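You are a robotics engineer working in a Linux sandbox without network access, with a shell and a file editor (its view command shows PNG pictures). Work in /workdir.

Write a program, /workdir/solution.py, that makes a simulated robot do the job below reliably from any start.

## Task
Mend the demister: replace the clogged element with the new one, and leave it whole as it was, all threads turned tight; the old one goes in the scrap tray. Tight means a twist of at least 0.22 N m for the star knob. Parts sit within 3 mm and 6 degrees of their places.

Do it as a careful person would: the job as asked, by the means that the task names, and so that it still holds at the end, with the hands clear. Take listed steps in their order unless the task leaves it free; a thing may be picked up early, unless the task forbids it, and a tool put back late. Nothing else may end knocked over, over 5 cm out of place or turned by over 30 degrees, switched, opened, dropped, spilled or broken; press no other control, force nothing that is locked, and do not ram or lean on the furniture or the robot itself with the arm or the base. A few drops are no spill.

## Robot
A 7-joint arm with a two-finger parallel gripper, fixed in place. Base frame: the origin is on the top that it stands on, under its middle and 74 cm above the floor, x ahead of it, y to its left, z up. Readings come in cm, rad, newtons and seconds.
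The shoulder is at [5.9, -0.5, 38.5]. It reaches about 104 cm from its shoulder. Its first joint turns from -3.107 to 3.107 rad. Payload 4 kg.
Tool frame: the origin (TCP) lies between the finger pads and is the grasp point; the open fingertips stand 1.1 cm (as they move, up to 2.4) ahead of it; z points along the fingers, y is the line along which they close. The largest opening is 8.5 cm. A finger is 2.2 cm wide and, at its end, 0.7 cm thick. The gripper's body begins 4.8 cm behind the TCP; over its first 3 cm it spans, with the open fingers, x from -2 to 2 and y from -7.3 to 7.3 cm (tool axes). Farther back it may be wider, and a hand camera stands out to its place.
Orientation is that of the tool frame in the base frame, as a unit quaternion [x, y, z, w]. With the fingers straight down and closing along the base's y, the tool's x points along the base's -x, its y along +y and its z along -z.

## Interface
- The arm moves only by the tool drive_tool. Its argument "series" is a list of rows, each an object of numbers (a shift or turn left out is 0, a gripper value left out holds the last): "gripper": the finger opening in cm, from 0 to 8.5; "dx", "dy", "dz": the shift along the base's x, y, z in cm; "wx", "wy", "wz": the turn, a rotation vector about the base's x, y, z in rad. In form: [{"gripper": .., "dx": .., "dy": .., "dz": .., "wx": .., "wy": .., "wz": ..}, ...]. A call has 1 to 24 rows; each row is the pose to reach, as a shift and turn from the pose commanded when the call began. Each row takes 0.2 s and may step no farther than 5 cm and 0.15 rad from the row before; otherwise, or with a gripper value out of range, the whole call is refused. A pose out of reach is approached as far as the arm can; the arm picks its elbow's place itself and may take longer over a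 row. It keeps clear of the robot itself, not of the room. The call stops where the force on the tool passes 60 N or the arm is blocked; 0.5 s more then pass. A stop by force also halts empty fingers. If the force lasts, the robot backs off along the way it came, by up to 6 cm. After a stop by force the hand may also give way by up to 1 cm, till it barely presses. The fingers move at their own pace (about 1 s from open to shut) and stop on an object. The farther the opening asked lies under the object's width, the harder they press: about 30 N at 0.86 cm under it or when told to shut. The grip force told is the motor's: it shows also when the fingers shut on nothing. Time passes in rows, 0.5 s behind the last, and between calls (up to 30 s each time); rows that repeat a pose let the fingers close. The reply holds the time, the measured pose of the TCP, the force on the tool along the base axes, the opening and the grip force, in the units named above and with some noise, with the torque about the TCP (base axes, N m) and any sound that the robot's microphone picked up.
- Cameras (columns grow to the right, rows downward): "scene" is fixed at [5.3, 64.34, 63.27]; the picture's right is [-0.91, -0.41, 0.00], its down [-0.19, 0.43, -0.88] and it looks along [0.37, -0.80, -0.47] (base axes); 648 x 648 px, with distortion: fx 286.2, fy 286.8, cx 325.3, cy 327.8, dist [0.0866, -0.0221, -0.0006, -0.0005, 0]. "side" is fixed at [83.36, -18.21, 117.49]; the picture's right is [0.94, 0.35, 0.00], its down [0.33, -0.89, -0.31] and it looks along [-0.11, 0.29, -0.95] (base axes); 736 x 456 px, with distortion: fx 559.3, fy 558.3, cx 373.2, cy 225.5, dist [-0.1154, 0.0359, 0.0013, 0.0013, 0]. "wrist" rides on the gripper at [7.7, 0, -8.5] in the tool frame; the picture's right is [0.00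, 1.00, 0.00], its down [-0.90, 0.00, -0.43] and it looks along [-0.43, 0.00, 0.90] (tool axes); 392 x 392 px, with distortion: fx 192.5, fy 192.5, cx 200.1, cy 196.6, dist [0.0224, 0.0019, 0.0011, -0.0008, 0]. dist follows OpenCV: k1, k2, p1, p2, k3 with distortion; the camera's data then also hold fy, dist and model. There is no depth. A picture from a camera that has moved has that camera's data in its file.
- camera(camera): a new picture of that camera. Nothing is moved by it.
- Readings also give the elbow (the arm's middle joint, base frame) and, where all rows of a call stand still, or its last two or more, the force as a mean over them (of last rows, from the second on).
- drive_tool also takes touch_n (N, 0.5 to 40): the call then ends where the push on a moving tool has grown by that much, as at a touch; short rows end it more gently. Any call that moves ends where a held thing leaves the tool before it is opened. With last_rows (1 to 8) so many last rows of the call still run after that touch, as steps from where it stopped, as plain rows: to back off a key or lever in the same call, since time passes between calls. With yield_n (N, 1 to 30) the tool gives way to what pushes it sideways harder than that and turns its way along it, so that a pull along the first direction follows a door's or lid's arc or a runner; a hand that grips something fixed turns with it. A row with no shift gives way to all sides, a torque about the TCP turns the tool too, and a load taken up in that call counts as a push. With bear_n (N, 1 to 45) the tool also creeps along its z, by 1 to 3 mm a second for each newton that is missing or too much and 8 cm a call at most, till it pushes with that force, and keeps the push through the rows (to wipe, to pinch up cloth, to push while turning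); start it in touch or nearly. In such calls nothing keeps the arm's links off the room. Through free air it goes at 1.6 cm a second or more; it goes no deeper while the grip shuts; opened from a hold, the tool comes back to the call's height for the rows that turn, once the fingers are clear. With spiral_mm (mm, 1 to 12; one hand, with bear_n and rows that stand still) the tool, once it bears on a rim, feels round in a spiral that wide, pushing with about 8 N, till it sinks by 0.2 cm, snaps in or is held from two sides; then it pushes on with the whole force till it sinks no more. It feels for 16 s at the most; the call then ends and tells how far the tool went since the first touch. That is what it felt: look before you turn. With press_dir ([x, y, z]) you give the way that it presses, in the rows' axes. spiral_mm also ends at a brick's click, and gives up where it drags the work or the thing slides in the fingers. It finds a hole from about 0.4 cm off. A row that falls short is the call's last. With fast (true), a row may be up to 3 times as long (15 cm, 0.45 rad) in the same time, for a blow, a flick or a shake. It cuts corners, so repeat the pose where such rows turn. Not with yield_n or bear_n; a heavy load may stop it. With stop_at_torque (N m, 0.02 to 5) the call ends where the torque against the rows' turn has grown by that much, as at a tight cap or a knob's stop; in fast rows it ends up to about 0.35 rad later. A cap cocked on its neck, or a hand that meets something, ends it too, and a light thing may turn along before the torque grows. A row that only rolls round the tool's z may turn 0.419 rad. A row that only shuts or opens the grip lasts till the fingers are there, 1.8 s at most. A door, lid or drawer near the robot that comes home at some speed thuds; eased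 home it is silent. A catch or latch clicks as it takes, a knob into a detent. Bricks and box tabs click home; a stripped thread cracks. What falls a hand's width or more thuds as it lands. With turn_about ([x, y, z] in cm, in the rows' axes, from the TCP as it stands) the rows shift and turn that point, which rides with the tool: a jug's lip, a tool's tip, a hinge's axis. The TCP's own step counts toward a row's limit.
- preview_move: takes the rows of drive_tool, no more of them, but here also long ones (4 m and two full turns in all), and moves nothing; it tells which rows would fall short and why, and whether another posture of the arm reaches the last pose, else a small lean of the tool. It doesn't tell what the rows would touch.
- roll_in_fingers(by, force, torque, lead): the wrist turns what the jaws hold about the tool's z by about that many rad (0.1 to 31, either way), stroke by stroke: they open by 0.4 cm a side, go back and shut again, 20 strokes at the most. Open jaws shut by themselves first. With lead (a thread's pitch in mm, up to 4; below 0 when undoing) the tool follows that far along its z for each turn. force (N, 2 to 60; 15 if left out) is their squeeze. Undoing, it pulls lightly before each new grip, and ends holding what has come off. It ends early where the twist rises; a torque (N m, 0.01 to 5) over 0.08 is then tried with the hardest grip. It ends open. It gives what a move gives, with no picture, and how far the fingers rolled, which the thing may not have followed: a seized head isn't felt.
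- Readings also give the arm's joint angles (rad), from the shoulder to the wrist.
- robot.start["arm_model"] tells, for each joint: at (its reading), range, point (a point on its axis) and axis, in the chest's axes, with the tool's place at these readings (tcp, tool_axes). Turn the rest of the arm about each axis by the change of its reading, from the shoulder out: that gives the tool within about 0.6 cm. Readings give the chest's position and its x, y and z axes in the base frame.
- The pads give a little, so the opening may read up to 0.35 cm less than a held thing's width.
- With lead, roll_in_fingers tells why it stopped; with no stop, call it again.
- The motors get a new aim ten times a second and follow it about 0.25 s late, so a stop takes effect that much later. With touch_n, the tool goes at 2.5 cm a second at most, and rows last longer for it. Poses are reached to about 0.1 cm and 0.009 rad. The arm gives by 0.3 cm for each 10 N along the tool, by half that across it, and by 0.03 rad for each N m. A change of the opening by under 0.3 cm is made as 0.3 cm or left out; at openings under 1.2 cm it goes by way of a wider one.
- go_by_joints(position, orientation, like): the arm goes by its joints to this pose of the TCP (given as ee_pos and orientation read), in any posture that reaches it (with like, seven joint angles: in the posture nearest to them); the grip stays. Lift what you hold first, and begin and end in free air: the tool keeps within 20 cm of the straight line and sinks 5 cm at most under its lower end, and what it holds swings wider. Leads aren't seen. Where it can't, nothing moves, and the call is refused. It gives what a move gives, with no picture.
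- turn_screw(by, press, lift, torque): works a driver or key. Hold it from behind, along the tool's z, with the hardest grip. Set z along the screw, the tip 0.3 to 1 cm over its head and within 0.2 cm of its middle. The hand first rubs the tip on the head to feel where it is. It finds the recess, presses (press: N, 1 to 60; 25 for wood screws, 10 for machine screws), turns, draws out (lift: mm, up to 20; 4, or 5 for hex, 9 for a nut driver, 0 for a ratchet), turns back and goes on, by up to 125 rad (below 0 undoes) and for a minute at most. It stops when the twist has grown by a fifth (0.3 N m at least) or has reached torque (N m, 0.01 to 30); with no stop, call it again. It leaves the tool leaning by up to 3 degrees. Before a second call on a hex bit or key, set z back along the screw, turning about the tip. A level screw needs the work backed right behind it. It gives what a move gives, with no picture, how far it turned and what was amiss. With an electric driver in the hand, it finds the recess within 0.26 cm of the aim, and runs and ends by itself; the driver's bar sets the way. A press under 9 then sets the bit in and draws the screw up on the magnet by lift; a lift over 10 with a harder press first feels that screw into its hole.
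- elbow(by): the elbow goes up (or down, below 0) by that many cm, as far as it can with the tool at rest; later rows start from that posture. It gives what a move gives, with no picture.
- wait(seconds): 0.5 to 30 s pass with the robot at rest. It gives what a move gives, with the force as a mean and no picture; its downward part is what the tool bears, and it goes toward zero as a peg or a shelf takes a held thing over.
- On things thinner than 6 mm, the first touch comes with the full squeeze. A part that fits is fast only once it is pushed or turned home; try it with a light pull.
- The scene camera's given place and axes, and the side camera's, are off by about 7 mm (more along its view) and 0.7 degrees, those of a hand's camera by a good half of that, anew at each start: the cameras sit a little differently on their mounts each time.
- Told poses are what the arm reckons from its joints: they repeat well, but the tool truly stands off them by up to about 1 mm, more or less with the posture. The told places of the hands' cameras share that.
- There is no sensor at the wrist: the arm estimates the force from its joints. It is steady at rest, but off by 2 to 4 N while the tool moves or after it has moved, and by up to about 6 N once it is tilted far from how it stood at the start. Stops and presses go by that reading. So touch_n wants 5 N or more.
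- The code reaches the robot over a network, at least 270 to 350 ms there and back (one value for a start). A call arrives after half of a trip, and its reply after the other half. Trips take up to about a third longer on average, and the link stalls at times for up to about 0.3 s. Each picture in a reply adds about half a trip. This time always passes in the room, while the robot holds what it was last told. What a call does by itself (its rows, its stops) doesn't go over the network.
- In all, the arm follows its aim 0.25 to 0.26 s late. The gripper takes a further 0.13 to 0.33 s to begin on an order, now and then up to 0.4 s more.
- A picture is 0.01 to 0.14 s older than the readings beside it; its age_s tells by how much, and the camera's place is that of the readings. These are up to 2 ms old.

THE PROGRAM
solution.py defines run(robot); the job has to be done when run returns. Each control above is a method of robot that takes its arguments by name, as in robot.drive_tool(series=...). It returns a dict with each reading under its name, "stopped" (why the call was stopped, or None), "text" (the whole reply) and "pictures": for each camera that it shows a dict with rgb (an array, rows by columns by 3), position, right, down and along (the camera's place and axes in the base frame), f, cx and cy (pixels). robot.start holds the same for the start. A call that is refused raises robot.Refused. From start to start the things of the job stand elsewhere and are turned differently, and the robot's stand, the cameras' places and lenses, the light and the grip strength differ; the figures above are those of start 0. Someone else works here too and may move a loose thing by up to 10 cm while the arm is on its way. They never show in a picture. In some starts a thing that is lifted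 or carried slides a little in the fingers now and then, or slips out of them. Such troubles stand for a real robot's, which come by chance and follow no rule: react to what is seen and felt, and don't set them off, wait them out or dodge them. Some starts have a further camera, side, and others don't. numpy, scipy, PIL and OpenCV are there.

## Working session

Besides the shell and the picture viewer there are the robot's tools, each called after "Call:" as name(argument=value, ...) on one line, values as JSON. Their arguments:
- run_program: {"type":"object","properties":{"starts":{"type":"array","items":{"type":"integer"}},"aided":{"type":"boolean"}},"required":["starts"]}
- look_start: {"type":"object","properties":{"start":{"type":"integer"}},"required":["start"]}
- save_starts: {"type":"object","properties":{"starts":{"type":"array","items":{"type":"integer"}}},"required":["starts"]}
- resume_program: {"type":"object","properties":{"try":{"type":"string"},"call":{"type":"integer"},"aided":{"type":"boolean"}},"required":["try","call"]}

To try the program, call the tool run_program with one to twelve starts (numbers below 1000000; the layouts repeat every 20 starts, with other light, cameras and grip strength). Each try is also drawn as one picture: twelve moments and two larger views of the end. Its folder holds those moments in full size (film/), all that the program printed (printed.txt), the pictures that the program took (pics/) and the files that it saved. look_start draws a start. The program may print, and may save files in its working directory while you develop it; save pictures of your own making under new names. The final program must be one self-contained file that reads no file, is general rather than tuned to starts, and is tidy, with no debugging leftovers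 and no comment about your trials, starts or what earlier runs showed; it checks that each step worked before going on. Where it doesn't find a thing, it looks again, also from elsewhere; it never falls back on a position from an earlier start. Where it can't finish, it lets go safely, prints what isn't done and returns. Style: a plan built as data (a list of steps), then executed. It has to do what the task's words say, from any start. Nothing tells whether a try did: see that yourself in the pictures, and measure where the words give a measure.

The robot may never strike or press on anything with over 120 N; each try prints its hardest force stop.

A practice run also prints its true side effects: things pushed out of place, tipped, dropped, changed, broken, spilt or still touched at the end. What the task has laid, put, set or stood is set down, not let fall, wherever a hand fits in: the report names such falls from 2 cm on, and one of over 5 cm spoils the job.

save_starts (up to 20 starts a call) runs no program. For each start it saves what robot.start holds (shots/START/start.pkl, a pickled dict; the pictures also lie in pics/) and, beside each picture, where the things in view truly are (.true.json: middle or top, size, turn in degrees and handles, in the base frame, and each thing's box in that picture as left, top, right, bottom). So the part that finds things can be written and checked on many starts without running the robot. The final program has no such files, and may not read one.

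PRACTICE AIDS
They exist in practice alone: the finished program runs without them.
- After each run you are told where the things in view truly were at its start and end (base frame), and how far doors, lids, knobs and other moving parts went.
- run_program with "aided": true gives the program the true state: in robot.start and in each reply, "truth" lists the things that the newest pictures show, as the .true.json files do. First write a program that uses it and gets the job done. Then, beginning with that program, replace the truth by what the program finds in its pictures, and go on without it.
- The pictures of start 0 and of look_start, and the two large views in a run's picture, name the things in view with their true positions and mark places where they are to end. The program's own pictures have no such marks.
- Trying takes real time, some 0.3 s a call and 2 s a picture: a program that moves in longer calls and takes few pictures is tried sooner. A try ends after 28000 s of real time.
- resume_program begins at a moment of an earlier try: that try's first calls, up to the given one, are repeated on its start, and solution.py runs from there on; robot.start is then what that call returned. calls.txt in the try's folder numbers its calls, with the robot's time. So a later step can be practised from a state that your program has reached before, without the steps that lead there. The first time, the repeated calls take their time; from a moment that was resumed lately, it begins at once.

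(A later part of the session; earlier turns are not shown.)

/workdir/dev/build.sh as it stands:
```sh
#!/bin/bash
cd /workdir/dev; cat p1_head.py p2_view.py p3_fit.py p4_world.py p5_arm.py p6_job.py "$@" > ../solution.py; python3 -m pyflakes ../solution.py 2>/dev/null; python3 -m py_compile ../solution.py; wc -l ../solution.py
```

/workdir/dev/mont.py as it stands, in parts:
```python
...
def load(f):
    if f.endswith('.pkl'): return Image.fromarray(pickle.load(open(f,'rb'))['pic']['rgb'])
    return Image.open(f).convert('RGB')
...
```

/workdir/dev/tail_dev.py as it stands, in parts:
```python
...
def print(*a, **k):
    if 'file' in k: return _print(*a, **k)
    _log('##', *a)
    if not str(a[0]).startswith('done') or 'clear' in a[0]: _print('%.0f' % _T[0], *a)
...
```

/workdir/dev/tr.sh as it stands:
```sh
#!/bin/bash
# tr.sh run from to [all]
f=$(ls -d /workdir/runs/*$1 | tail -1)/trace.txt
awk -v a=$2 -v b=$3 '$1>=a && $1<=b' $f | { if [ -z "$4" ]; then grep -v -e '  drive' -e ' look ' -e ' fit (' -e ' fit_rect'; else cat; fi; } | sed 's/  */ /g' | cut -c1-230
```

```bash
cd /workdir/dev; head -8 ../runs/013_start47/calls.txt | cut -c1-200; ./tr.sh 013_start49 340 375 all | cut -c1-200; ./tr.sh 013_start42 541 600 all | cut -c1-200
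cat > tail_x3.py <<'E'

np.set_printoptions(precision=2, suppress=True, linewidth=200)
def run(robot):
    def show(t, r):
        print(t, {k: v for k, v in r.items() if k in ('ee_pos', 'joint angles', 'elbow', 'stopped', 't')})
    show('start', robot.start)
    r = robot.preview_move(series=[{'dz': -2}, {'dz': -20, 'wz': -2.0}, {'dz': 30, 'wz': -2.0}, {'dx': 60, 'wz': -2.0}])
    print({k: v for k, v in r.items() if k != 'pictures'})
    r = robot.preview_move(series=[{'dz': -2}, {'dz': -20, 'wz': -2.0}])
    print({k: v for k, v in r.items() if k != 'pictures'})
    r = robot.elbow(by=40); show('elbow', r); print(r['text'])
    r = robot.elbow(by=40); show('elbow', r); print(r['text'])
    r = robot.drive_tool(series=[{'dz': 0}]*3); show('drive', r)
    r = robot.drive_tool(series=[{'wz': -0.11*k} for k in range(1,24)]); show('drive', r)
    r = robot.elbow(by=40); show('elbow', r); print(r['text'])
    r = robot.drive_tool(series=[{'wz': 0.11*k} for k in range(1,24)]); show('drive', r)
    r = robot.drive_tool(series=[{'dx': 3.*k} for k in range(1,20)]); show('drive', r); print(r['text'])
E
./build.sh tail_x3.py
```

```text
1 3.2 s drive_tool
2 4.2 s drive_tool
3 5.8 s drive_tool
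4 6.9 s drive_tool
5 8.0 s drive_tool
6 9.1 s drive_tool
7 10.7 s drive_tool
8 11.7 s drive_tool
 341.1 wait 0 {'seconds': 3} [23.86 23.16 10.02 1.35 -0. ] q [-0.12 0.51 0.14 -0.08] F [-0.6, 0.4, -0.2] Tz -0.02 gap 4.15 G 0.0 
 342.7 drive 1 [23.86 23.16 10.02 1.35 -0. ] q [-0.12 0.51 0.14 -0.08] F [-0.6, 0.4, -0.2] Tz -0.02 gap 7.08 G 0.0 
 345.1 drive 8 [23.88 23.14 22.03 1.35 -0. ] q [-0.48 0.26 0.62 0.16] F [-0.4, -0.2, 0.8] Tz -0.12 gap 7.08 G 0.0 
 346.6 drive 1 [23.87 23.14 22.02 1.35 -0. ] q [-0.48 0.26 0.62 0.16] F [-0.5, -0.1, 0.8] Tz -0.13 gap 8.52 G 0.0 
 349.1 drive 8 [31.84 22.08 22. 0.7 0.01] q [-0.28 0.17 0.67 -0.17] F [1.8, -0.7, 0.4] Tz -0.3 gap 8.52 G 0.2 
 349.1 look 22
 351.5 drive 6 [20.76 30.61 22.04 1.12 0. ] q [-0.41 0.24 0.68 -0.25] F [0.2, -0.5, 0.0] Tz -0.15 gap 8.52 G 0.1 
 351.5 look 23
 351.5 fit_on_stud baffle disc ( ) [40. 29.] -> ([39.93 28.99 11.11] t0 -0.32) [0.1s]
 351.5 fits baffle disc ( ) [23.86 23.16] -> (([29.96 22.94 0.92] t180 1.42) ([29.97 22.82 1.84] t0 1.20) ([29.94 22.54 1.31] t133 1.10)) [1.2s]
 351.5 locate baffle disc -> [29.96 22.94 0.92] t180 [1.3s]
 351.5 plan_grip baffle disc [29.96 22.94 0.92] t180 -> Grip([29.89 21.88 2.59 -1.64 0.78] tw-2.38 w4.6 fl-1.14 False) [0.6s]
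 355.2 drive 1 [20.78 30.59 22.04 1.12 0. ] q [-0.41 0.24 0.68 -0.25] F [0.2, -0.5, 0.0] Tz -0.15 gap 7.25 G 0.0 
 360.8 drive 24 [26.68 21.32 22.05 -1.19 0.66] q [-0.18 -0.93 0.72 -0.51] F [-0.5, 1.3, 0.5] Tz -0.24 gap 7.25 G 0.1 
 364.1 drive 10 [29.98 21.88 21.12 -1.62 0.78] q [-1.14 -0.8 -0.06 -0.92] F [1.0, 2.4, 2.4] Tz -0.13 gap 7.25 G 0.0 
 364.1 !! take baffle disc Grip([29.89 21.88 2.59 -1.64 0.78] tw-2.38 w4.6 fl-1.14 False) -> the arm did not get where it was sent (out of reach)
 364.1 ## lift off the baffle disc: the arm did not get where it was sent (out of reach)
 365.1 drive 1 [30. 21.87 21.1 -1.62 0.78] q [-1.14 -0.8 -0.06 -0.92] F [1.1, 2.4, 2.3] Tz -0.13 gap 7.25 G 0.1 
 366.5 drive 3 [29.98 21.92 21.97 -1.62 0.78] q [-1.16 -0.81 -0.05 -0.93] F [0.2, 0.7, 1.5] Tz -0.26 gap 7.25 G 0.0 
 366.5 locate baffle disc -> [29.96 22.94 0.92] t180 [0.0s]
 366.5 plan_grip baffle disc [29.96 22.94 0.92] t180 -> Grip([29.89 21.88 2.59 -1.64 0.78] tw-2.38 w4.6 fl-1.14 False) [0.6s]
 368.5 drive 6 [30.17 21.86 20.95 -1.63 0.78] q [-1.18 -1.09 -0.12 -0.64] F [1.4, 1.2, 1.8] Tz -0.19 gap 7.25 G 0.1 
 368.5 !! take baffle disc Grip([29.89 21.88 2.59 -1.64 0.78] tw-2.38 w4.6 fl-1.14 False) -> the arm did not get where it was sent (out of reach)
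 368.5 ## lift off the baffle disc: the arm did not get where it was sent (out of reach)
 369.5 drive 1 [30.17 21.85 20.95 -1.63 0.78] q [-1.18 -1.08 -0.12 -0.64] F [1.5, 1.2, 1.7] Tz -0.19 gap 7.25 G 0.1 
 370.9 drive 3 [30.13 21.86 21.98 -1.63 0.78] q [-1.2 -1.1 -0.09 -0.65] F [1.6, 3.1, 0.6] Tz -0.08 gap 7.25 G 0.0 
 370.9 locate baffle disc -> [29.96 22.94 0.92] t180 [0.0s]
 370.9 plan_grip baffle disc [29.96 22.94 0.92] t180 -> Grip([29.89 21.88 2.59 -1.64 0.78] tw-2.38 w4.6 fl-1.14 False) [0.5s]
 373.7 drive 6 [30.23 21.83 20.9 -1.62 0.78] q [-1.49 -1.44 -0.53 -0.32] F [0.1, 1.3, 2.0] Tz -0.16 gap 7.25 G 0.2 
 373.7 !! take baffle disc Grip([29.89 21.88 2.59 -1.64 0.78] tw-2.38 w4.6 fl-1.14 False) -> the arm did not get where it was sent (out of reach)
 373.7 ## lift off the baffle disc: the arm did not get where it was sent (out of reach)
 374.7 drive 1 [30.24 21.83 20.9 -1.62 0.78] q [-1.49 -1.44 -0.53 -0.32] F [0.1, 1.3, 2.0] Tz -0.16 gap 7.25 G 0.0 
 541.2 drive 1 [52.12 18.91 15.53 0.39 -0. ] q [-0.31 0.31 0.77 -0.26] F [3.5, -0.4, 0.4] Tz 0.04 gap 4.17 G 0.0 
 541.2 !! thread_on 10.60 -> INJECTED drop of baffle disc at [52. 19. 14.]
 541.2 ## refit the baffle disc: INJECTED drop of baffle disc at [52. 19. 14.]
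 545.0 wait 0 {'seconds': 3} [52.13 18.91 15.54 0.39 -0. ] q [-0.31 0.31 0.77 -0.26] F [3.4, -0.5, 0.6] Tz 0.06 gap 4.17 G 0.0 
 546.7 drive 1 [52.13 18.91 15.54 0.39 -0. ] q [-0.31 0.31 0.77 -0.26] F [3.4, -0.5, 0.6] Tz 0.06 gap 7.08 G 0.0 
 548.7 drive 6 [52.14 18.86 22.02 0.39 -0.01] q [-0.34 0.27 0.93 -0.22] F [0.7, -0.2, -1.1] Tz 0.05 gap 7.08 G 0.1 
 550.2 drive 1 [52.13 18.86 21.99 0.39 -0. ] q [-0.34 0.27 0.93 -0.22] F [0.8, -0.3, -1.2] Tz 0.04 gap 8.52 G 0.2 
 551.8 drive 4 [54.29 12.21 22.01 0.25 0. ] q [-0.3 0.23 0.93 -0.19] F [0.5, -0.8, 2.1] Tz 0.0 gap 8.52 G 0.1 
 551.8 look 50
 554.3 drive 6 [49.02 25.16 22. 0.53 0. ] q [-0.36 0.28 0.94 -0.23] F [1.9, -2.7, 1.0] Tz -0.05 gap 8.52 G 0.0 
 554.3 look 51
 554.3 fit_on_stud baffle disc ( ) [60.04 24. ] -> ([60.03 24.04 11.06] t2 0.47) [0.1s]
 554.3 fits baffle disc ( ) [52.12 18.91] -> (([52.25 21.82 0.89] t180 0.88) ([54.35 49.67 1.39] t133 0.56) ([54.36 49.67 1.38] t133 0.56)) [1.0s]
 554.3 locate baffle disc -> [52.25 21.82 0.89] t180 [1.0s]
 554.3 locate baffle disc -> [52.25 21.82 0.89] t180 [0.0s]
 554.3 plan_grip baffle disc [52.25 21.82 0.89] t180 -> Grip([51.07 21.26 2.25 0.44 -1.04] tw0.00 w4.6 fl0.88 False) [0.4s]
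 557.8 drive 1 [49.04 25.14 22.01 0.53 0. ] q [-0.36 0.28 0.94 -0.23] F [2.0, -2.6, 1.2] Tz -0.05 gap 7.23 G 0.2 
 561.8 drive 15 [50.95 21.39 21.7 0.44 -0.99] q [-0.44 -0.17 -1.14 0.34] F [1.9, 0.3, -1.6] Tz 0.07 gap 7.23 G 0.1 
 561.8 !! take baffle disc Grip([51.07 21.26 2.25 0.44 -1.04] tw0.00 w4.6 fl0.88 False) -> the arm did not get where it was sent (out of reach)
 561.8 ## refit the baffle disc: the arm did not get where it was sent (out of reach)
 562.9 drive 1 [50.96 21.43 21.73 0.44 -0.99] q [-0.44 -0.17 -1.14 0.34] F [2.0, 0.2, -1.8] Tz 0.08 gap 7.23 G 0.0 
 564.4 drive 3 [50.96 21.45 22.04 0.44 -0.99] q [-0.45 -0.18 -1.13 0.34] F [2.2, 1.0, -2.5] Tz -0.04 gap 7.23 G 0.1 
 564.4 locate baffle disc -> [52.25 21.82 0.89] t180 [0.0s]
 564.4 locate baffle disc -> [52.25 21.82 0.89] t180 [0.0s]
 564.4 plan_grip baffle disc [52.25 21.82 0.89] t180 -> Grip([51.07 21.26 2.25 0.44 -1.04] tw0.00 w4.6 fl0.88 False) [0.5s]
 565.9 drive 7 [51.03 21.51 21.91 0.44 -1. ] q [-0.58 -0.23 -1.18 0.45] F [2.4, 0.0, -0.4] Tz 0.09 gap 7.23 G 0.0 
 565.9 !! take baffle disc Grip([51.07 21.26 2.25 0.44 -1.04] tw0.00 w4.6 fl0.88 False) -> the arm did not get where it was sent (out of reach)
 565.9 ## refit the baffle disc: the arm did not get where it was sent (out of reach)
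 566.9 drive 1 [51.06 21.47 21.89 0.44 -1. ] q [-0.58 -0.23 -1.19 0.45] F [2.0, 0.2, -0.8] Tz 0.06 gap 7.23 G 0.0 
 568.4 drive 3 [51.01 21.4 22.01 0.44 -1. ] q [-0.58 -0.24 -1.19 0.45] F [2.1, 0.5, -0.6] Tz -0.02 gap 7.23 G 0.0 
 568.4 locate baffle disc -> [52.25 21.82 0.89] t180 [0.0s]
 568.4 locate baffle disc -> [52.25 21.82 0.89] t180 [0.0s]
 568.4 plan_grip baffle disc [52.25 21.82 0.89] t180 -> Grip([51.07 21.26 2.25 0.44 -1.04] tw0.00 w4.6 fl0.88 False) [0.5s]
 570.2 drive 7 [51.07 21.35 21.68 0.44 -1.01] q [-0.86 -0.34 -1.3 0.71] F [2.9, -1.9, -2.3] Tz 0.26 gap 7.23 G 0.1 
 570.2 !! take baffle disc Grip([51.07 21.26 2.25 0.44 -1.04] tw0.00 w4.6 fl0.88 False) -> the arm did not get where it was sent (out of reach)
 570.2 ## refit the baffle disc: the arm did not get where it was sent (out of reach)
 571.3 drive 1 [51.06 21.36 21.68 0.44 -1.01] q [-0.86 -0.34 -1.3 0.71] F [2.9, -2.1, -2.4] Tz 0.25 gap 7.23 G 0.1 
 572.7 drive 3 [51.07 21.33 22.03 0.45 -1.01] q [-0.89 -0.35 -1.29 0.74] F [2.9, -2.4, -1.7] Tz 0.34 gap 7.23 G 0.2 
 572.7 locate baffle disc -> [52.25 21.82 0.89] t180 [0.0s]
 572.7 locate baffle disc -> [52.25 21.82 0.89] t180 [0.0s]
 572.7 plan_grip baffle disc [52.25 21.82 0.89] t180 -> Grip([51.07 21.26 2.25 0.44 -1.04] tw0.00 w4.6 fl0.88 False) [0.5s]
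 576.9 drive 6 [51.07 21.23 7.6 0.45 -1.05] q [-1.04 0.09 -1.58 1.47] F [3.4, -1.9, -2.2] Tz 0.43 gap 7.23 G 0.1 
 576.9 look 52
 576.9 fit ([52.35 21.89 0.89] t180 1.07)
 576.9 fit ([52.35 21.89 0.89] t180 1.07)
 576.9 confirm baffle disc -> [52.35 21.89 0.89] t180 [0.1s]
 578.9 drive 3 [51.25 21.3 7.58 0.45 -1.05] q [-1.04 0.08 -1.57 1.47] F [2.4, -2.1, -2.0] Tz 0.35 gap 7.23 G 0.0 
 583.0 drive 16 {'touch_n': 6.0} [51.18 21.27 2.23 0.45 -1.04] q [-0.88 0.22 -1.51 1.37] F [2.7, -0.4, -2.2] Tz 0.16 gap 7.23 G 0.1 
 583.0 look 53
 583.0 fit ([52.34 21.91 0.89] t180 0.98)
 583.0 fit ([52.34 21.91 0.89] t180 0.98)
 583.0 confirm baffle disc -> [52.34 21.91 0.89] t180 [0.1s]
 589.5 drive 1 [51.27 20.78 2.36 0.45 -1.04] q [-0.88 0.22 -1.52 1.37] F [-0.3, -12.2, 1.0] Tz 0.24 gap 5.13 G 34.8 
 589.5 !! take baffle disc Grip([51.07 21.26 2.25 0.44 -1.04] tw0.00 w4.6 fl0.88 False) -> the fingers did not close on the baffle disc
 589.5 ## refit the baffle disc: the fingers did not close on the baffle disc
 592.0 drive 1 [51.2 20.71 2.36 0.47 -1.05] q [-0.87 0.23 -1.51 1.37] F [0.9, -1.5, -3.5] Tz 0.06 gap 7.08 G 0.0 
 595.1 drive 12 [51.31 20.84 18.98 0.47 -1.04] q [-1.5 -0.32 -1.69 1.68] F [1.8, 1.5, -3.1] Tz -0.2 gap 7.08 G 0.1 
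 595.1 ## while freeing the hand: the arm did not get where it was sent (out of reach)
 596.1 drive 1 [51.3 20.84 18.97 0.47 -1.04] q [-1.5 -0.32 -1.69 1.68] F [1.8, 1.5, -3.3] Tz -0.21 gap 7.08 G 0.0 
 597.3 drive 4 [51.58 20.91 21.23 0.47 -1.04] q [-1.49 -0.41 -1.65 1.57] F [2.6, -2.1, -4.7] Tz 0.3 gap 7.08 G 0.2 
 598.4 drive 3 [51.54 20.94 21.6 0.47 -1.05] q [-1.49 -0.42 -1.64 1.54] F [3.3, -0.5, -4.7] Tz 0.11 gap 7.08 G 0.0 
 600.0 drive 1 [51.54 20.94 21.59 0.48 -1.04] q [-1.49 -0.43 -1.64 1.54] F [3.1, 0.1, -4.2] Tz 0.09 gap 8.52 G 0.1 
1425 ../solution.py
```

Call:
resume_program(try="013_start47", call=1)

```text
start 47: the program ran to its end; ended at 22 s after 9 calls; force stops 0; side effects: none; picture: runs/014_start47/film.png
truly, at the start (base frame, cm): element middle [49.9, 13.7, 3.0], turned -13.0 degrees; filter hood middle [50.0, 29.0, 9.5], turned 0.0 degrees; star knob middle [50.0, 29.0, 15.7], turned 0.0 degrees; scrap tray top [19.0, 31.0, 0.4], turned 0.0 degrees
truly, at the end (base frame, cm): element middle [49.9, 13.7, 3.0], turned -13.0 degrees; filter hood middle [50.0, 29.0, 9.5], turned 0.0 degrees; star knob middle [50.0, 29.0, 15.7], turned 0.0 degrees; scrap tray top [19.0, 31.0, 0.4], turned 0.0 degrees
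sition: [-0.01, 0.0, 38.48]
chest axes: [[1.0, 0.0, 0.0], [0.0, 1.0, 0.0], [0.0, 0.0, 1.0]]
elbow {'stopped': None, 't': 6.5, 'ee_pos': [50.05, 26.77, 42.58], 'joint angles': [3.063, -0.85, 1.658, 1.164, 0.873, 1.77, 1.674], 'elbow': [37.2, -1.19, 66.7]}
t: 6.5
ee_pos: [50.05, 26.77, 42.58]
orientation: [0.169, 0.986, 0.002, 0.002]
wrist_force: [-0.5, -0.4, -0.5]
wrist_torque: [-0.03, -0.06, -0.14]
finger_gap: 8.52
grasp_force: 0.0
joint angles: [3.063, -0.85, 1.658, 1.164, 0.873, 1.77, 1.674]
elbow: [37.2, -1.19, 66.7]
out of reach, approached as far as the arm can: row 1
chest position: [-0.01, 0.0, 38.48]
chest axes: [[1.0, 0.0, 0.0], [0.0, 1.0, 0.0], [0.0, 0.0, 1.0]]
drive {'stopped': None, 't': 7.9, 'ee_pos': [50.05, 26.77, 42.56], 'joint angles': [3.063, -0.85, 1.658, 1.164, 0.873, 1.77, 1.674], 'elbow': [37.2, -1.19, 66.7]}
drive {'stopped': None, 't': 13.7, 'ee_pos': [50.03, 26.64, 42.54], 'joint angles': [3.06, -0.883, 1.59, 1.171, 0.925, 1.803, -0.614], 'elbow': [38.09, -1.5, 65.69]}
elbow {'stopped': None, 't': 14.9, 'ee_pos': [50.02, 26.64, 42.54], 'joint angles': [3.06, -0.859, 1.637, 1.171, 0.888, 1.777, -0.59], 'elbow': [37.39, -1.41, 66.51]}
t: 14.9
ee_pos: [50.02, 26.64, 42.54]
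orientation: [0.963, 0.271, 0.003, 0.002]
wrist_force: [-1.5, 2.7, 0.9]
wrist_torque: [-0.47, -0.12, -0.05]
finger_gap: 8.52
grasp_force: 0.0
joint angles: [3.06, -0.859, 1.637, 1.171, 0.888, 1.777, -0.59]
elbow: [37.39, -1.41, 66.51]
out of reach, approached as far as the arm can: row 1
chest position: [-0.01, 0.0, 38.48]
chest axes: [[1.0, 0.0, 0.0], [0.0, 1.0, 0.0], [0.0, 0.0, 1.0]]
drive {'stopped': None, 't': 20.4, 'ee_pos': [50.03, 26.61, 42.57], 'joint angles': [3.058, -0.908, 1.552, 1.162, 0.948, 1.829, 1.902], 'elbow': [38.71, -1.6, 64.9]}
drive {'stopped': None, 't': 21.4, 'ee_pos': [50.45, 26.52, 42.57], 'joint angles': [3.061, -0.911, 1.555, 1.148, 0.953, 1.833, 1.911], 'elbow': [38.9, -1.51, 64.8]}
t: 21.4
ee_pos: [50.45, 26.52, 42.57]
orientation: [0.035, 0.999, 0.003, -0.003]
wrist_force: [-1.0, 0.3, 1.3]
wrist_torque: [-0.14, -0.06, 0.01]
finger_gap: 8.52
grasp_force: 0.0
joint angles: [3.061, -0.911, 1.555, 1.148, 0.953, 1.833, 1.911]
elbow: [38.9, -1.51, 64.8]
out of reach, approached as far as the arm can: row 1 (row 1: joint 1 at its end (1 is at the shoulder); short by 2.6 cm and 0.0 rad)
joints allow a turn about the tool's z of: [4.887, -1.047]
chest position: [-0.01, 0.0, 38.48]
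chest axes: [[1.0, 0.0, 0.0], [0.0, 1.0, 0.0], [0.0, 0.0, 1.0]]
```

```bash
cd /workdir; head -c 3500 runs/014_start47/printed.txt; ls shots; python3 - <<'E'
import pickle,glob
for d in sorted(glob.glob('/workdir/shots/*'),key=lambda s:int(s.split('/')[-1])):
    s=pickle.load(open(d+'/start.pkl','rb'))
    print(d.split('/')[-1], s['ee_pos'], s['orientation'], s['joint angles'], s['elbow'], list(s['pictures']))
E
```

```text
start {'stopped': None, 't': 3.2, 'ee_pos': [50.05, 26.78, 42.54], 'joint angles': [3.063, -0.881, 1.599, 1.164, 0.918, 1.801, 1.646], 'elbow': [38.1, -1.29, 65.71]}
{'stopped': None, 'text': 'would fall short: row 3, 4 (row 3: joint 1 at its end (1 is at the shoulder); short by 30.6 cm and 0.0 rad; no clear posture reaches the last pose from here)', 'would fall short': 'row 3, 4 (row 3: joint 1 at its end (1 is at the shoulder); short by 30.6 cm and 0.0 rad; no clear posture reaches the last pose from here)'}
{'stopped': None, 'text': 'every row is in reach', 'every row is in reach': ''}
elbow {'stopped': None, 't': 5.3, 'ee_pos': [50.05, 26.77, 42.55], 'joint angles': [3.061, -0.866, 1.628, 1.166, 0.895, 1.784, 1.66], 'elbow': [37.6, -1.3, 66.29]}
t: 5.3
ee_pos: [50.05, 26.77, 42.55]
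orientation: [0.169, 0.986, 0.002, 0.002]
wrist_force: [-0.1, -1.1, -1.4]
wrist_torque: [0.01, 0.03, -0.06]
finger_gap: 8.52
grasp_force: 0.1
joint angles: [3.061, -0.866, 1.628, 1.166, 0.895, 1.784, 1.66]
elbow: [37.6, -1.3, 66.29]
out of reach, approached as far as the arm can: row 1
chest position: [-0.01, 0.0, 38.48]
chest axes: [[1.0, 0.0, 0.0], [0.0, 1.0, 0.0], [0.0, 0.0, 1.0]]
elbow {'stopped': None, 't': 6.5, 'ee_pos': [50.05, 26.77, 42.58], 'joint angles': [3.063, -0.85, 1.658, 1.164, 0.873, 1.77, 1.674], 'elbow': [37.2, -1.19, 66.7]}
t: 6.5
ee_pos: [50.05, 26.77, 42.58]
orientation: [0.169, 0.986, 0.002, 0.002]
wrist_force: [-0.5, -0.4, -0.5]
wrist_torque: [-0.03, -0.06, -0.14]
finger_gap: 8.52
grasp_force: 0.0
joint angles: [3.063, -0.85, 1.658, 1.164, 0.873, 1.77, 1.674]
elbow: [37.2, -1.19, 66.7]
out of reach, approached as far as the arm can: row 1
chest position: [-0.01, 0.0, 38.48]
chest axes: [[1.0, 0.0, 0.0], [0.0, 1.0, 0.0], [0.0, 0.0, 1.0]]
drive {'stopped': None, 't': 7.9, 'ee_pos': [50.05, 26.77, 42.56], 'joint angles': [3.063, -0.85, 1.658, 1.164, 0.873, 1.77, 1.674], 'elbow': [37.2, -1.19, 66.7]}
drive {'stopped': None, 't': 13.7, 'ee_pos': [50.03, 26.64, 42.54], 'joint angles': [3.06, -0.883, 1.59, 1.171, 0.925, 1.803, -0.614], 'elbow': [38.09, -1.5, 65.69]}
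elbow {'stopped': None, 't': 14.9, 'ee_pos': [50.02, 26.64, 42.54], 'joint angles': [3.06, -0.859, 1.637, 1.171, 0.888, 1.777, -0.59], 'elbow': [37.39, -1.41, 66.51]}
t: 14.9
ee_pos: [50.02, 26.64, 42.54]
orientation: [0.963, 0.271, 0.003, 0.002]
wrist_force: [-1.5, 2.7, 0.9]
wrist_torque: [-0.47, -0.12, -0.05]
finger_gap: 8.52
grasp_force: 0.0
joint angles: [3.06, -0.859, 1.637, 1.171, 0.888, 1.777, -0.59]
elbow: [37.39, -1.41, 66.51]
out of reach, approached as far as the arm can: row 1
chest position: [-0.01, 0.0, 38.48]
chest axes: [[1.0, 0.0, 0.0], [0.0, 1.0, 0.0], [0.0, 0.0, 1.0]]
drive {'stopped': None, 't': 20.4, 'ee_pos': [50.03, 26.61, 42.57], 'joint angles': [3.058, -0.908, 1.552, 1.162, 0.948, 1.829, 1.902], 'elbow': [38.71, -1.6, 64.9]}
drive {'stopped': None, 't': 21.4, 'ee_pos': [50.45, 26.52, 42.57], 'joint angles': [3.061, -0.911, 1.555, 1.148, 0.953, 1.833, 1.911], 'elbow': [38.9, -1.51, 64.8]}
t: 21.4
ee_pos: [50.45, 26.52, 42.57]
orientation: [0.035, 0.999, 0.003, -0.003]
wrist_force: [-1.0, 0.3, 1.3]
wrist_torque: [-0.14, -0.06, 0.01]
finger_gap: 8.52
grasp_force: 0.0
joint angles: [3.061, -0.911, 1.555, 1.148, 0.953, 1.833, 1.911]
elbow: [38.9, -1.51, 64.8]
out of reach, approached as far as the arm can: row 1 (row 1: joint 1 at its end (1 is at the shoulder); short by 2.6 cm and 0.0 rad)
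joints allow a turn about the tool's z of: [4.887, -1.047]
chest po0
1
10
11
12
13
14
15
16
17
18
19
2
3
4
5
6
7
8
9
0 [44.68, -21.55, 38.17] [0.0, 1.0, 0.0, 0.001] [-0.171, 0.358, 0.485, 1.531, -0.171, 1.295, -2.464] [20.69, -3.21, 77.8] ['scene', 'wrist', 'side']
1 [15.58, 43.21, 43.71] [0.0, 1.0, -0.001, 0.0] [1.396, 0.316, 0.066, 1.377, -0.019, 1.452, 1.812] [8.81, 12.79, 78.5] ['scene', 'wrist', 'side']
2 [44.9, -9.88, 40.21] [0.0, 1.0, -0.001, 0.0] [0.457, 0.307, 0.953, 1.625, -0.255, 1.342, -2.609] [18.19, 5.09, 78.41] ['scene', 'wrist', 'side']
3 [53.39, -10.14, 37.58] [0.0, 1.0, 0.0, 0.0] [0.309, 0.532, 0.873, 1.407, -0.407, 1.389, -2.574] [27.0, 5.89, 74.5] ['scene', 'wrist', 'side']
4 [45.89, 3.55, 37.9] [0.001, 1.0, 0.0, 0.001] [2.288, -0.719, 1.538, 1.688, 0.721, 1.503, 2.321] [24.79, -19.8, 70.59] ['scene', 'wrist', 'side']
5 [17.96, 42.32, 39.19] [0.0, 1.0, 0.0, 0.0] [1.246, 0.332, -0.065, 1.501, 0.021, 1.309, 1.827] [10.9, 12.79, 78.31] ['scene', 'wrist', 'side']
6 [31.16, 33.79, 43.29] [0.0, 1.0, 0.0, 0.0] [0.888, 0.269, -0.051, 1.457, 0.014, 1.417, 2.201] [13.4, 8.33, 79.1] ['scene', 'wrist', 'side']
7 [40.61, 10.62, 45.48] [0.0, 1.0, 0.0, 0.0] [-0.661, 0.354, -1.326, 1.546, 0.344, 1.51, 2.47] [16.39, -9.41, 78.2] ['scene', 'wrist', 'side']
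8 [15.86, 43.1, 38.16] [0.0, 1.0, 0.001, 0.001] [1.243, 0.347, -0.143, 1.518, 0.052, 1.279, 1.749] [11.11, 13.29, 78.1] ['scene', 'wrist', 'side']
9 [48.0, -3.74, 37.12] [0.0, 1.0, 0.0, 0.0] [0.789, 0.665, 1.518, 1.641, -0.668, 1.484, -2.356] [25.48, 18.0, 71.2] ['scene', 'wrist', 'side']
10 [45.37, 26.67, 39.36] [0.0, 1.0, 0.001, 0.0] [0.398, 0.433, -0.304, 1.367, 0.127, 1.361, 2.438] [22.29, 6.3, 76.8] ['scene', 'wrist', 'side']
11 [13.78, -43.86, 35.09] [0.001, 1.0, 0.0, 0.0] [-1.321, 0.372, 0.108, 1.58, -0.042, 1.192, -1.703] [9.3, -15.0, 77.7] ['scene', 'wrist', 'side']
12 [44.12, 20.35, 36.97] [0.0, 1.0, 0.0, 0.0] [0.024, 0.407, -0.672, 1.564, 0.262, 1.264, 2.405] [22.31, -0.31, 77.31] ['scene', 'wrist', 'side']
13 [42.76, 16.84, 39.9] [0.0, 1.0, 0.0, 0.0] [-0.045, 0.305, -0.635, 1.583, 0.185, 1.314, 2.527] [18.28, -1.22, 78.69] ['scene', 'wrist', 'side']
14 [28.13, 38.06, 43.73] [0.001, 1.0, 0.001, -0.001] [1.082, 0.307, 0.059, 1.388, -0.019, 1.445, 2.119] [12.51, 10.99, 78.6] ['scene', 'wrist', 'side']
15 [44.8, 29.1, 42.32] [0.0, 1.0, 0.001, 0.0] [0.496, 0.436, -0.237, 1.257, 0.099, 1.459, 2.419] [21.81, 7.91, 76.7] ['scene', 'wrist', 'side']
16 [49.99, 7.08, 36.56] [0.0, 1.0, 0.0, 0.0] [-0.405, 0.501, -0.876, 1.524, 0.393, 1.3, 2.625] [23.78, -8.48, 75.59] ['scene', 'wrist', 'side']
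17 [48.16, -2.36, 44.46] [0.0, 1.0, 0.0, 0.001] [-0.827, 0.583, -1.368, 1.398, 0.571, 1.606, 2.662] [20.58, -17.4, 74.01] ['scene', 'wrist', 'side']
18 [22.36, 40.18, 34.69] [0.0, 1.0, 0.001, 0.001] [1.107, 0.354, -0.105, 1.623, 0.042, 1.164, 1.92] [13.01, 12.8, 78.0] ['scene', 'wrist', 'side']
19 [23.39, 39.62, 36.36] [0.0, 1.0, 0.001, 0.001] [1.08, 0.337, -0.103, 1.59, 0.037, 1.215, 1.951] [13.01, 12.0, 78.2] ['scene', 'wrist', 'side']
```

Call:
save_starts(starts=[40,41,42,43,44,45,46,47,48,49,50,51,52,53,54,55,56,57,58,59])

```text
shots/40: start.pkl, pics/000_scene.true.json, pics/000_wrist.true.json, pics/000_side.true.json
shots/41: start.pkl, pics/000_scene.true.json, pics/000_wrist.true.json, pics/000_side.true.json
shots/42: start.pkl, pics/000_scene.true.json, pics/000_wrist.true.json, pics/000_side.true.json
shots/43: start.pkl, pics/000_scene.true.json, pics/000_wrist.true.json, pics/000_side.true.json
shots/44: start.pkl, pics/000_scene.true.json, pics/000_wrist.true.json, pics/000_side.true.json
shots/45: start.pkl, pics/000_scene.true.json, pics/000_wrist.true.json, pics/000_side.true.json
shots/46: start.pkl, pics/000_scene.true.json, pics/000_wrist.true.json, pics/000_side.true.json
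shots/47: start.pkl, pics/000_scene.true.json, pics/000_wrist.true.json, pics/000_side.true.json
shots/48: start.pkl, pics/000_scene.true.json, pics/000_wrist.true.json, pics/000_side.true.json
shots/49: start.pkl, pics/000_scene.true.json, pics/000_wrist.true.json, pics/000_side.true.json
shots/50: start.pkl, pics/000_scene.true.json, pics/000_wrist.true.json, pics/000_side.true.json
shots/51: start.pkl, pics/000_scene.true.json, pics/000_wrist.true.json, pics/000_side.true.json
shots/52: start.pkl, pics/000_scene.true.json, pics/000_wrist.true.json, pics/000_side.true.json
shots/53: start.pkl, pics/000_scene.true.json, pics/000_wrist.true.json, pics/000_side.true.json
shots/54: start.pkl, pics/000_scene.true.json, pics/000_wrist.true.json, pics/000_side.true.json
shots/55: start.pkl, pics/000_scene.true.json, pics/000_wrist.true.json, pics/000_side.true.json
shots/56: start.pkl, pics/000_scene.true.json, pics/000_wrist.true.json, pics/000_side.true.json
shots/57: start.pkl, pics/000_scene.true.json, pics/000_wrist.true.json, pics/000_side.true.json
shots/58: start.pkl, pics/000_scene.true.json, pics/000_wrist.true.json, pics/000_side.true.json
shots/59: start.pkl, pics/000_scene.true.json, pics/000_wrist.true.json, pics/000_side.true.json
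```

Call:
save_starts(starts=[20,21,22,23,24,25,26,27,28,29,30,31,32,33,34,35,36,37,38,39])

```text
shots/20: start.pkl, pics/000_scene.true.json, pics/000_wrist.true.json, pics/000_side.true.json
shots/21: start.pkl, pics/000_scene.true.json, pics/000_wrist.true.json, pics/000_side.true.json
shots/22: start.pkl, pics/000_scene.true.json, pics/000_wrist.true.json, pics/000_side.true.json
shots/23: start.pkl, pics/000_scene.true.json, pics/000_wrist.true.json, pics/000_side.true.json
shots/24: start.pkl, pics/000_scene.true.json, pics/000_wrist.true.json, pics/000_side.true.json
shots/25: start.pkl, pics/000_scene.true.json, pics/000_wrist.true.json, pics/000_side.true.json
shots/26: start.pkl, pics/000_scene.true.json, pics/000_wrist.true.json, pics/000_side.true.json
shots/27: start.pkl, pics/000_scene.true.json, pics/000_wrist.true.json, pics/000_side.true.json
shots/28: start.pkl, pics/000_scene.true.json, pics/000_wrist.true.json, pics/000_side.true.json
shots/29: start.pkl, pics/000_scene.true.json, pics/000_wrist.true.json, pics/000_side.true.json
shots/30: start.pkl, pics/000_scene.true.json, pics/000_wrist.true.json, pics/000_side.true.json
shots/31: start.pkl, pics/000_scene.true.json, pics/000_wrist.true.json, pics/000_side.true.json
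shots/32: start.pkl, pics/000_scene.true.json, pics/000_wrist.true.json, pics/000_side.true.json
shots/33: start.pkl, pics/000_scene.true.json, pics/000_wrist.true.json, pics/000_side.true.json
shots/34: start.pkl, pics/000_scene.true.json, pics/000_wrist.true.json, pics/000_side.true.json
shots/35: start.pkl, pics/000_scene.true.json, pics/000_wrist.true.json, pics/000_side.true.json
shots/36: start.pkl, pics/000_scene.true.json, pics/000_wrist.true.json, pics/000_side.true.json
shots/37: start.pkl, pics/000_scene.true.json, pics/000_wrist.true.json, pics/000_side.true.json
shots/38: start.pkl, pics/000_scene.true.json, pics/000_wrist.true.json, pics/000_side.true.json
shots/39: start.pkl, pics/000_scene.true.json, pics/000_wrist.true.json, pics/000_side.true.json
```

```bash
cd /workdir; python3 - <<'E'
import pickle,glob
for d in sorted(glob.glob('/workdir/shots/*'),key=lambda s:(int(s.split('/')[-1])%20,int(s.split('/')[-1]))):
    s=pickle.load(open(d+'/start.pkl','rb'))
    print(d.split('/')[-1], s['ee_pos'], s['joint angles'], list(s['pictures'])[2:], [round(x) for x in s['pictures']['scene']['position']])
E
```

```text
0 [44.68, -21.55, 38.17] [-0.171, 0.358, 0.485, 1.531, -0.171, 1.295, -2.464] ['side'] [5, 64, 63]
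20 [51.01, -18.75, 35.67] [0.019, 0.511, 0.674, 1.433, -0.323, 1.307, -2.466] ['side'] [5, -64, 63]
40 [50.45, 18.05, 36.07] [-0.077, 0.555, -0.773, 1.417, 0.393, 1.323, 2.426] ['side'] [22, -65, 79]
1 [15.58, 43.21, 43.71] [1.396, 0.316, 0.066, 1.377, -0.019, 1.452, 1.812] ['side'] [40, -49, 79]
21 [47.91, 25.73, 38.92] [0.291, 0.49, -0.428, 1.314, 0.201, 1.377, 2.429] ['side'] [40, -49, 63]
41 [8.77, 45.11, 39.08] [1.452, 0.361, -0.079, 1.463, 0.028, 1.319, 1.611] ['side'] [40, -49, 63]
2 [44.9, -9.88, 40.21] [0.457, 0.307, 0.953, 1.625, -0.255, 1.342, -2.609] ['side'] [5, -65, 79]
22 [43.21, 15.67, 45.32] [-0.347, 0.405, -1.119, 1.433, 0.363, 1.529, 2.388] ['side'] [22, -64, 79]
42 [34.73, 35.25, 34.99] [0.801, 0.4, -0.119, 1.543, 0.051, 1.201, 2.211] ['side'] [22, -64, 63]
3 [53.39, -10.14, 37.58] [0.309, 0.532, 0.873, 1.407, -0.407, 1.389, -2.574] ['side'] [22, -64, 79]
23 [49.35, 12.86, 35.52] [-0.274, 0.534, -0.894, 1.524, 0.426, 1.288, 2.471] ['side'] [22, -64, 63]
43 [14.56, 40.11, 42.94] [1.297, 0.244, -0.08, 1.501, 0.019, 1.396, 1.763] ['side'] [22, -64, 64]
4 [45.89, 3.55, 37.9] [2.288, -0.719, 1.538, 1.688, 0.721, 1.503, 2.321] ['side'] [22, 64, 63]
24 [30.02, 34.78, 39.73] [0.92, 0.29, -0.059, 1.543, 0.019, 1.311, 2.159] ['side'] [40, 49, 63]
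44 [42.61, 33.72, 39.5] [0.703, 0.466, -0.063, 1.286, 0.028, 1.389, 2.377] ['side'] [5, 65, 79]
5 [17.96, 42.32, 39.19] [1.246, 0.332, -0.065, 1.501, 0.021, 1.309, 1.827] ['side'] [22, -49, 63]
25 [47.74, 25.88, 41.41] [0.37, 0.463, -0.305, 1.253, 0.134, 1.447, 2.48] ['side'] [22, -49, 63]
45 [53.98, 6.32, 36.99] [-0.403, 0.616, -0.948, 1.377, 0.497, 1.395, 2.602] ['side'] [40, -49, 63]
6 [31.16, 33.79, 43.29] [0.888, 0.269, -0.051, 1.457, 0.014, 1.417, 2.201] ['side'] [40, -64, 79]
26 [43.24, -10.57, 39.79] [0.494, 0.279, 1.009, 1.681, -0.244, 1.314, -2.58] ['side'] [5, -49, 79]
46 [52.0, -8.2, 40.19] [0.374, 0.475, 0.892, 1.405, -0.367, 1.436, -2.63] ['side'] [5, -50, 79]
7 [40.61, 10.62, 45.48] [-0.661, 0.354, -1.326, 1.546, 0.344, 1.51, 2.47] ['side'] [40, -64, 63]
27 [45.88, 3.17, 44.48] [-0.771, 0.661, -1.59, 1.464, 0.665, 1.667, 2.391] ['side'] [40, -64, 63]
47 [45.59, -4.5, 42.72] [2.091, -0.731, 1.421, 1.574, 0.726, 1.665, 2.505] ['side'] [40, -64, 64]
8 [15.86, 43.1, 38.16] [1.243, 0.347, -0.143, 1.518, 0.052, 1.279, 1.749] ['side'] [40, -64, 79]
28 [43.81, 17.75, 44.1] [-0.14, 0.361, -0.838, 1.428, 0.267, 1.471, 2.449] ['side'] [40, -64, 64]
48 [29.65, 41.01, 36.78] [0.993, 0.424, -0.079, 1.445, 0.033, 1.272, 2.068] ['side'] [40, -49, 63]
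9 [48.0, -3.74, 37.12] [0.789, 0.665, 1.518, 1.641, -0.668, 1.484, -2.356] ['side'] [40, -64, 79]
29 [9.37, 45.0, 40.98] [1.463, 0.347, -0.047, 1.421, 0.017, 1.374, 1.634] ['side'] [40, -49, 63]
49 [12.35, 35.55, 45.2] [1.37, 0.119, -0.023, 1.583, 0.003, 1.44, 1.747] ['side'] [40, -49, 79]
10 [45.37, 26.67, 39.36] [0.398, 0.433, -0.304, 1.367, 0.127, 1.361, 2.438] ['side'] [5, 64, 79]
30 [45.69, 5.68, 44.78] [-0.597, 0.38, -1.077, 1.459, 0.333, 1.497, 2.67] ['side'] [22, 64, 63]
50 [29.71, 35.8, 44.33] [0.96, 0.284, -0.031, 1.401, 0.009, 1.457, 2.15] ['side'] [40, -49, 63]
11 [13.78, -43.86, 35.09] [-1.321, 0.372, 0.108, 1.58, -0.042, 1.192, -1.703] ['side'] [40, 64, 79]
31 [7.24, -45.41, 42.69] [-1.244, 0.358, 0.449, 1.377, -0.154, 1.442, -1.454] ['side'] [22, 50, 79]
51 [39.81, -33.25, 44.49] [-0.555, 0.396, 0.36, 1.251, -0.136, 1.518, -2.246] ['side'] [22, -65, 79]
12 [44.12, 20.35, 36.97] [0.024, 0.407, -0.672, 1.564, 0.262, 1.264, 2.405] ['side'] [5, -64, 79]
32 [27.07, 37.15, 44.36] [1.04, 0.276, -0.014, 1.41, 0.003, 1.454, 2.086] ['side'] [5, -49, 63]
52 [53.6, -8.96, 36.33] [0.335, 0.541, 0.867, 1.435, -0.414, 1.354, -2.592] ['side'] [40, -49, 63]
13 [42.76, 16.84, 39.9] [-0.045, 0.305, -0.635, 1.583, 0.185, 1.314, 2.527] ['side'] [22, -64, 63]
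33 [52.9, 14.08, 35.2] [-0.169, 0.595, -0.792, 1.398, 0.424, 1.323, 2.503] ['side'] [40, -49, 63]
53 [47.84, 16.35, 45.57] [-0.126, 0.429, -0.805, 1.283, 0.305, 1.55, 2.505] ['side'] [40, -49, 63]
14 [28.13, 38.06, 43.73] [1.082, 0.307, 0.059, 1.388, -0.019, 1.445, 2.119] ['side'] [22, -49, 79]
34 [45.13, 8.59, 45.51] [-0.569, 0.431, -1.21, 1.436, 0.407, 1.548, 2.522] ['side'] [6, 50, 63]
54 [34.15, 30.73, 44.67] [0.789, 0.253, -0.051, 1.433, 0.012, 1.457, 2.304] ['side'] [22, -49, 63]
15 [44.8, 29.1, 42.32] [0.496, 0.436, -0.237, 1.257, 0.099, 1.459, 2.419] ['side'] [5, -49, 63]
35 [15.64, 42.81, 41.04] [1.299, 0.321, -0.068, 1.457, 0.021, 1.367, 1.775] ['side'] [22, -64, 64]
55 [46.25, 3.43, 42.47] [2.299, -0.716, 1.463, 1.564, 0.714, 1.646, 2.334] ['side'] [22, -49, 63]
16 [49.99, 7.08, 36.56] [-0.405, 0.501, -0.876, 1.524, 0.393, 1.3, 2.625] ['side'] [5, -64, 79]
36 [28.34, 36.19, 45.16] [1.044, 0.269, 0.042, 1.395, -0.012, 1.478, 2.14] ['side'] [40, -64, 64]
56 [25.56, 38.24, 35.89] [1.018, 0.335, -0.106, 1.609, 0.037, 1.199, 2.011] ['side'] [40, -49, 63]
17 [48.16, -2.36, 44.46] [-0.827, 0.583, -1.368, 1.398, 0.571, 1.606, 2.662] ['side'] [22, -64, 79]
37 [50.79, 19.29, 43.03] [0.023, 0.51, -0.674, 1.213, 0.309, 1.52, 2.492] ['side'] [40, -64, 64]
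57 [43.93, 2.27, 36.55] [-0.819, 0.524, -1.316, 1.724, 0.524, 1.311, 2.532] ['side'] [40, -64, 79]
18 [22.36, 40.18, 34.69] [1.107, 0.354, -0.105, 1.623, 0.042, 1.164, 1.92] ['side'] [22, -49, 63]
38 [45.0, 9.39, 44.2] [-0.545, 0.428, -1.18, 1.471, 0.394, 1.504, 2.513] ['side'] [40, -49, 63]
58 [46.75, 27.72, 38.96] [0.419, 0.475, -0.288, 1.311, 0.133, 1.375, 2.435] ['side'] [5, -64, 79]
19 [23.39, 39.62, 36.36] [1.08, 0.337, -0.103, 1.59, 0.037, 1.215, 1.951] ['side'] [22, -64, 63]
39 [48.93, 20.27, 45.11] [0.075, 0.461, -0.625, 1.204, 0.264, 1.557, 2.489] ['side'] [22, -64, 79]
59 [15.39, 43.3, 38.04] [1.269, 0.349, -0.124, 1.518, 0.047, 1.276, 1.744] ['side'] [22, -49, 79]
```

```bash
cd /workdir/dev; ./tr.sh 013_start58 0 2000 | grep -v 'roll' | tail -22 | head -14; echo; ./tr.sh 013_start57 0 2000 | grep -v roll | tail -32 | head -12; echo; ./tr.sh 013_start59 0 2000 | grep -n '##' | head -8
```

```text
 297.4 fits star knob ( ) [71.95 20. ] -> (([75.3 32.18 1.21] t180 0.82) ([75.29 32.17 1.22] t180 0.82) ([75.19 32.22 1.51] t55 0.58)) [1.4s]
 303.8 fit_on_stud star knob ( ) [60.03 23.97] -> ([60.03 23.97 15.6 ] t0 0.00) [0.1s]
 303.8 fits star knob ( ) [75.3 32.18] -> (([75.28 32.2 1.26] t180 0.79) ([75.27 32.2 1.26] t180 0.79) ([81.9 63.47 2.14] t90 0.76)) [1.4s]
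 303.8 locate star knob -> [75.28 32.2 1.26] t180 [2.8s]
 303.8 !! plan_grip star knob [75.28 32.2 1.26] t180 -> the star knob lies where the hand cannot take it
 303.8 ## unscrew the star knob and set it aside: the star knob lies where the hand cannot take it
 308.3 locate star knob -> [75.28 32.2 1.26] t180 [0.0s]
 308.3 !! plan_grip star knob [75.28 32.2 1.26] t180 -> the star knob lies where the hand cannot take it
 308.3 ## unscrew the star knob and set it aside: the star knob lies where the hand cannot take it
 310.9 locate star knob -> [75.28 32.2 1.26] t180 [0.0s]
 310.9 !! plan_grip star knob [75.28 32.2 1.26] t180 -> the star knob lies where the hand cannot take it
 310.9 ## unscrew the star knob and set it aside: the star knob lies where the hand cannot take it
 313.5 locate star knob -> [75.28 32.2 1.26] t180 [0.0s]
 313.5 !! plan_grip star knob [75.28 32.2 1.26] t180 -> the star knob lies where the hand cannot take it

 555.9 !! thread_on 15.05 -> INJECTED drop of star knob at [52. 21. 20.]
 555.9 ## screw the star knob on tight: INJECTED drop of star knob at [52. 21. 20.]
 559.8 wait 0 {'seconds': 3} [52.14 21.14 21.14 0.43 -0. ] q [-0.05 0.04 0.9 -0.03] F [-2.2, -1.2, 0.6] Tz -0.14 gap 6.21 G 0.1 
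 569.2 fit_on_stud star knob ( ) [54.98 23.99] -> ([55.04 24. 15.48] t1 0.03) [0.1s]
 569.2 fits star knob ( ) [52.14 21.14] -> (([71.63 1. 1.26] t180 0.88) ([71.52 1.15 1.54] t55 0.71) ([71.16 1.79 1.22] t0 0.70)) [1.1s]
 577.5 fit_on_stud star knob ( ) [54.98 23.99] -> ([55.01 24. 15.8 ] t0 0.00) [0.1s]
 577.5 fits star knob ( ) [71.63 1. ] -> (([71.58 1.11 1.35] t180 0.81) ([71.57 1.11 1.35] t180 0.80) ([71.4 0.95 1.52] t55 0.61)) [1.1s]
 577.5 locate star knob -> [71.58 1.11 1.35] t180 [2.2s]
 577.5 locate star knob -> [71.58 1.11 1.35] t180 [0.0s]
 577.5 !! plan_grip star knob [71.58 1.11 1.35] t180 -> the star knob lies where the hand cannot take it
 577.5 ## screw the star knob on tight: the star knob lies where the hand cannot take it
 582.0 locate star knob -> [71.58 1.11 1.35] t180 [0.0s]

3: 15.6 ## done: find the demister
7: 44.8 ## done: measure where its stud stands
10: 54.5 ## done: find the new element
20: 277.2 ## unscrew the star knob and set it aside: the arm did not get where it was sent (out of reach)
22: 280.0 ## while freeing the hand: INJECTED drop of star knob at [12. 27. 4.]
28: 297.2 ## done: unscrew the star knob and set it aside
39: 326.2 ## done: lift off the hood
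50: 352.9 ## done: lift off the baffle disc
```

```bash
cd /workdir/dev; ./tr.sh 013_start59 265 281 all | cut -c1-170; echo; ./tr.sh 013_start40 0 5000 | grep '##' | cut -c1-200;  echo; ./tr.sh 013_start43 0 5000 | grep '##' | cut -c1-200; echo; grep -h -e 'slipped' -e 'does not sit' -e 'not where' ../runs/0{07,09,10,11,12}*/trace.txt | grep '##' | cut -c8-150 | sort | uniq -c
```

```text
 272.2 roll_ 0 {'by': -31.0, 'lead': -1.25, 'force': 20, 'torque': 1.0} [23.99 35.05 18.41 4.93 0.01] q [-1.21 1.02 1.05 2.88] F [1.3, -0.8, -0.6] Tz -0.08 gap 4.1 G 28.6
 272.2 take star knob Grip([24.01 34.98 16.85 1.1 0. ] tw0.00 w4.2 fl0.00 True) -> None [0.4s]
 272.2 best_hand [..] [..] 0.00 -> [ 8.02 38.96 2.51 2.12 0. ] [0.0s]
 277.2 drive 24 [12.47 26.62 5.46 3.35 0. ] q [-0.73 1.75 0.6 0.29] F [-0.4, -1.5, -0.2] Tz -0.18 gap 4.1 G 29.1 
 277.2 ## unscrew the star knob and set it aside: the arm did not get where it was sent (out of reach)
 277.2 best_hand [..] [..] 0.00 -> [ 7.02 38.96 2.51 2.15 0. ] [0.0s]
 278.3 drive 9 [12.41 26.76 5.51 3.34 0. ] q [-0.73 1.74 0.6 0.29] F [-0.9, -0.8, -0.1] Tz -0.21 gap 4.1 G 28.7 
 280.0 drive 1 [12.38 26.75 5.52 3.34 0. ] q [-0.73 1.74 0.6 0.29] F [-0.9, -1.2, 0.3] Tz -0.21 gap 6.19 G 0.0 
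 280.0 ## while freeing the hand: INJECTED drop of star knob at [12. 27. 4.]

 15.9 ## done: find the demister
 46.2 ## done: measure where its stud stands
 55.5 ## done: find the new element
 288.4 ## done: unscrew the star knob and set it aside
 311.8 ## lift off the hood: INJECTED drop of hood at [58. 35. 8.]
 326.2 ## done: lift off the hood
 344.8 ## lift off the baffle disc: INJECTED drop of baffle disc at [55. 15. 18.]
 523.7 ## lift off the baffle disc: the baffle disc is nowhere to be seen
 688.2 ## lift off the baffle disc: the baffle disc is nowhere to be seen
 839.0 ## lift off the baffle disc: the arm did not get where it was sent (out of reach)
 932.6 ## lift off the baffle disc: the arm did not get where it was sent (stopped in row 6: the arm was blocked (hand on something outside); the commanded pose is now the measured one)
 939.0 ## lift off the baffle disc: the arm did not get where it was sent (stopped in row 3: the force on the tool passed its limit at 61 N (the readings are from after the stop); the commanded pose i
1092.4 ## lift off the baffle disc: the arm did not get where it was sent (out of reach)
1094.8 ## NOT DONE: lift off the baffle disc; put the clogged element in the scrap tray; fit the new element; refit the baffle disc; refit the hood; screw the star knob on tight; see that the clogged 

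 17.4 ## done: find the demister
 47.8 ## done: measure where its stud stands
 57.0 ## done: find the new element
 290.9 ## done: unscrew the star knob and set it aside
 312.9 ## lift off the hood: INJECTED drop of hood at [44. 17. 8.]
 326.5 ## done: lift off the hood
 354.4 ## done: lift off the baffle disc
 403.0 ## done: put the clogged element in the scrap tray
 442.7 ## done: fit the new element
 461.8 ## refit the baffle disc: INJECTED drop of baffle disc at [59. 29. 19.]
 646.4 ## refit the baffle disc: the fingers did not close on the baffle disc
 820.9 ## refit the baffle disc: the fingers did not close on the baffle disc
 988.4 ## refit the baffle disc: the fingers did not close on the baffle disc
1148.5 ## refit the baffle disc: the fingers did not close on the baffle disc
1301.5 ## refit the baffle disc: the baffle disc lies where the hand cannot take it
1305.8 ## refit the baffle disc: the baffle disc lies where the hand cannot take it
1308.2 ## NOT DONE: refit the baffle disc; refit the hood; screw the star knob on tight; see that the clogged element is still in the tray; take the hand clear

      2 ## fit the new element: it slipped out of the fingers
      6 ## fit the new element: the new element does not sit properly in the fingers
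      3 ## fit the new element: the new element is not where it was
      2 ## lift off the baffle disc: it slipped out of the fingers
      2 ## lift off the hood: it slipped out of the fingers
      1 ## refit the baffle disc: it slipped out of the fingers
      3 ## refit the baffle disc: the baffle disc is not where it was
      1 ## refit the hood: it slipped out of the fingers
      1 ## refit the hood: the hood is not where it wasgrep: ../runs/007*/trace.txt: No such file or directory
```

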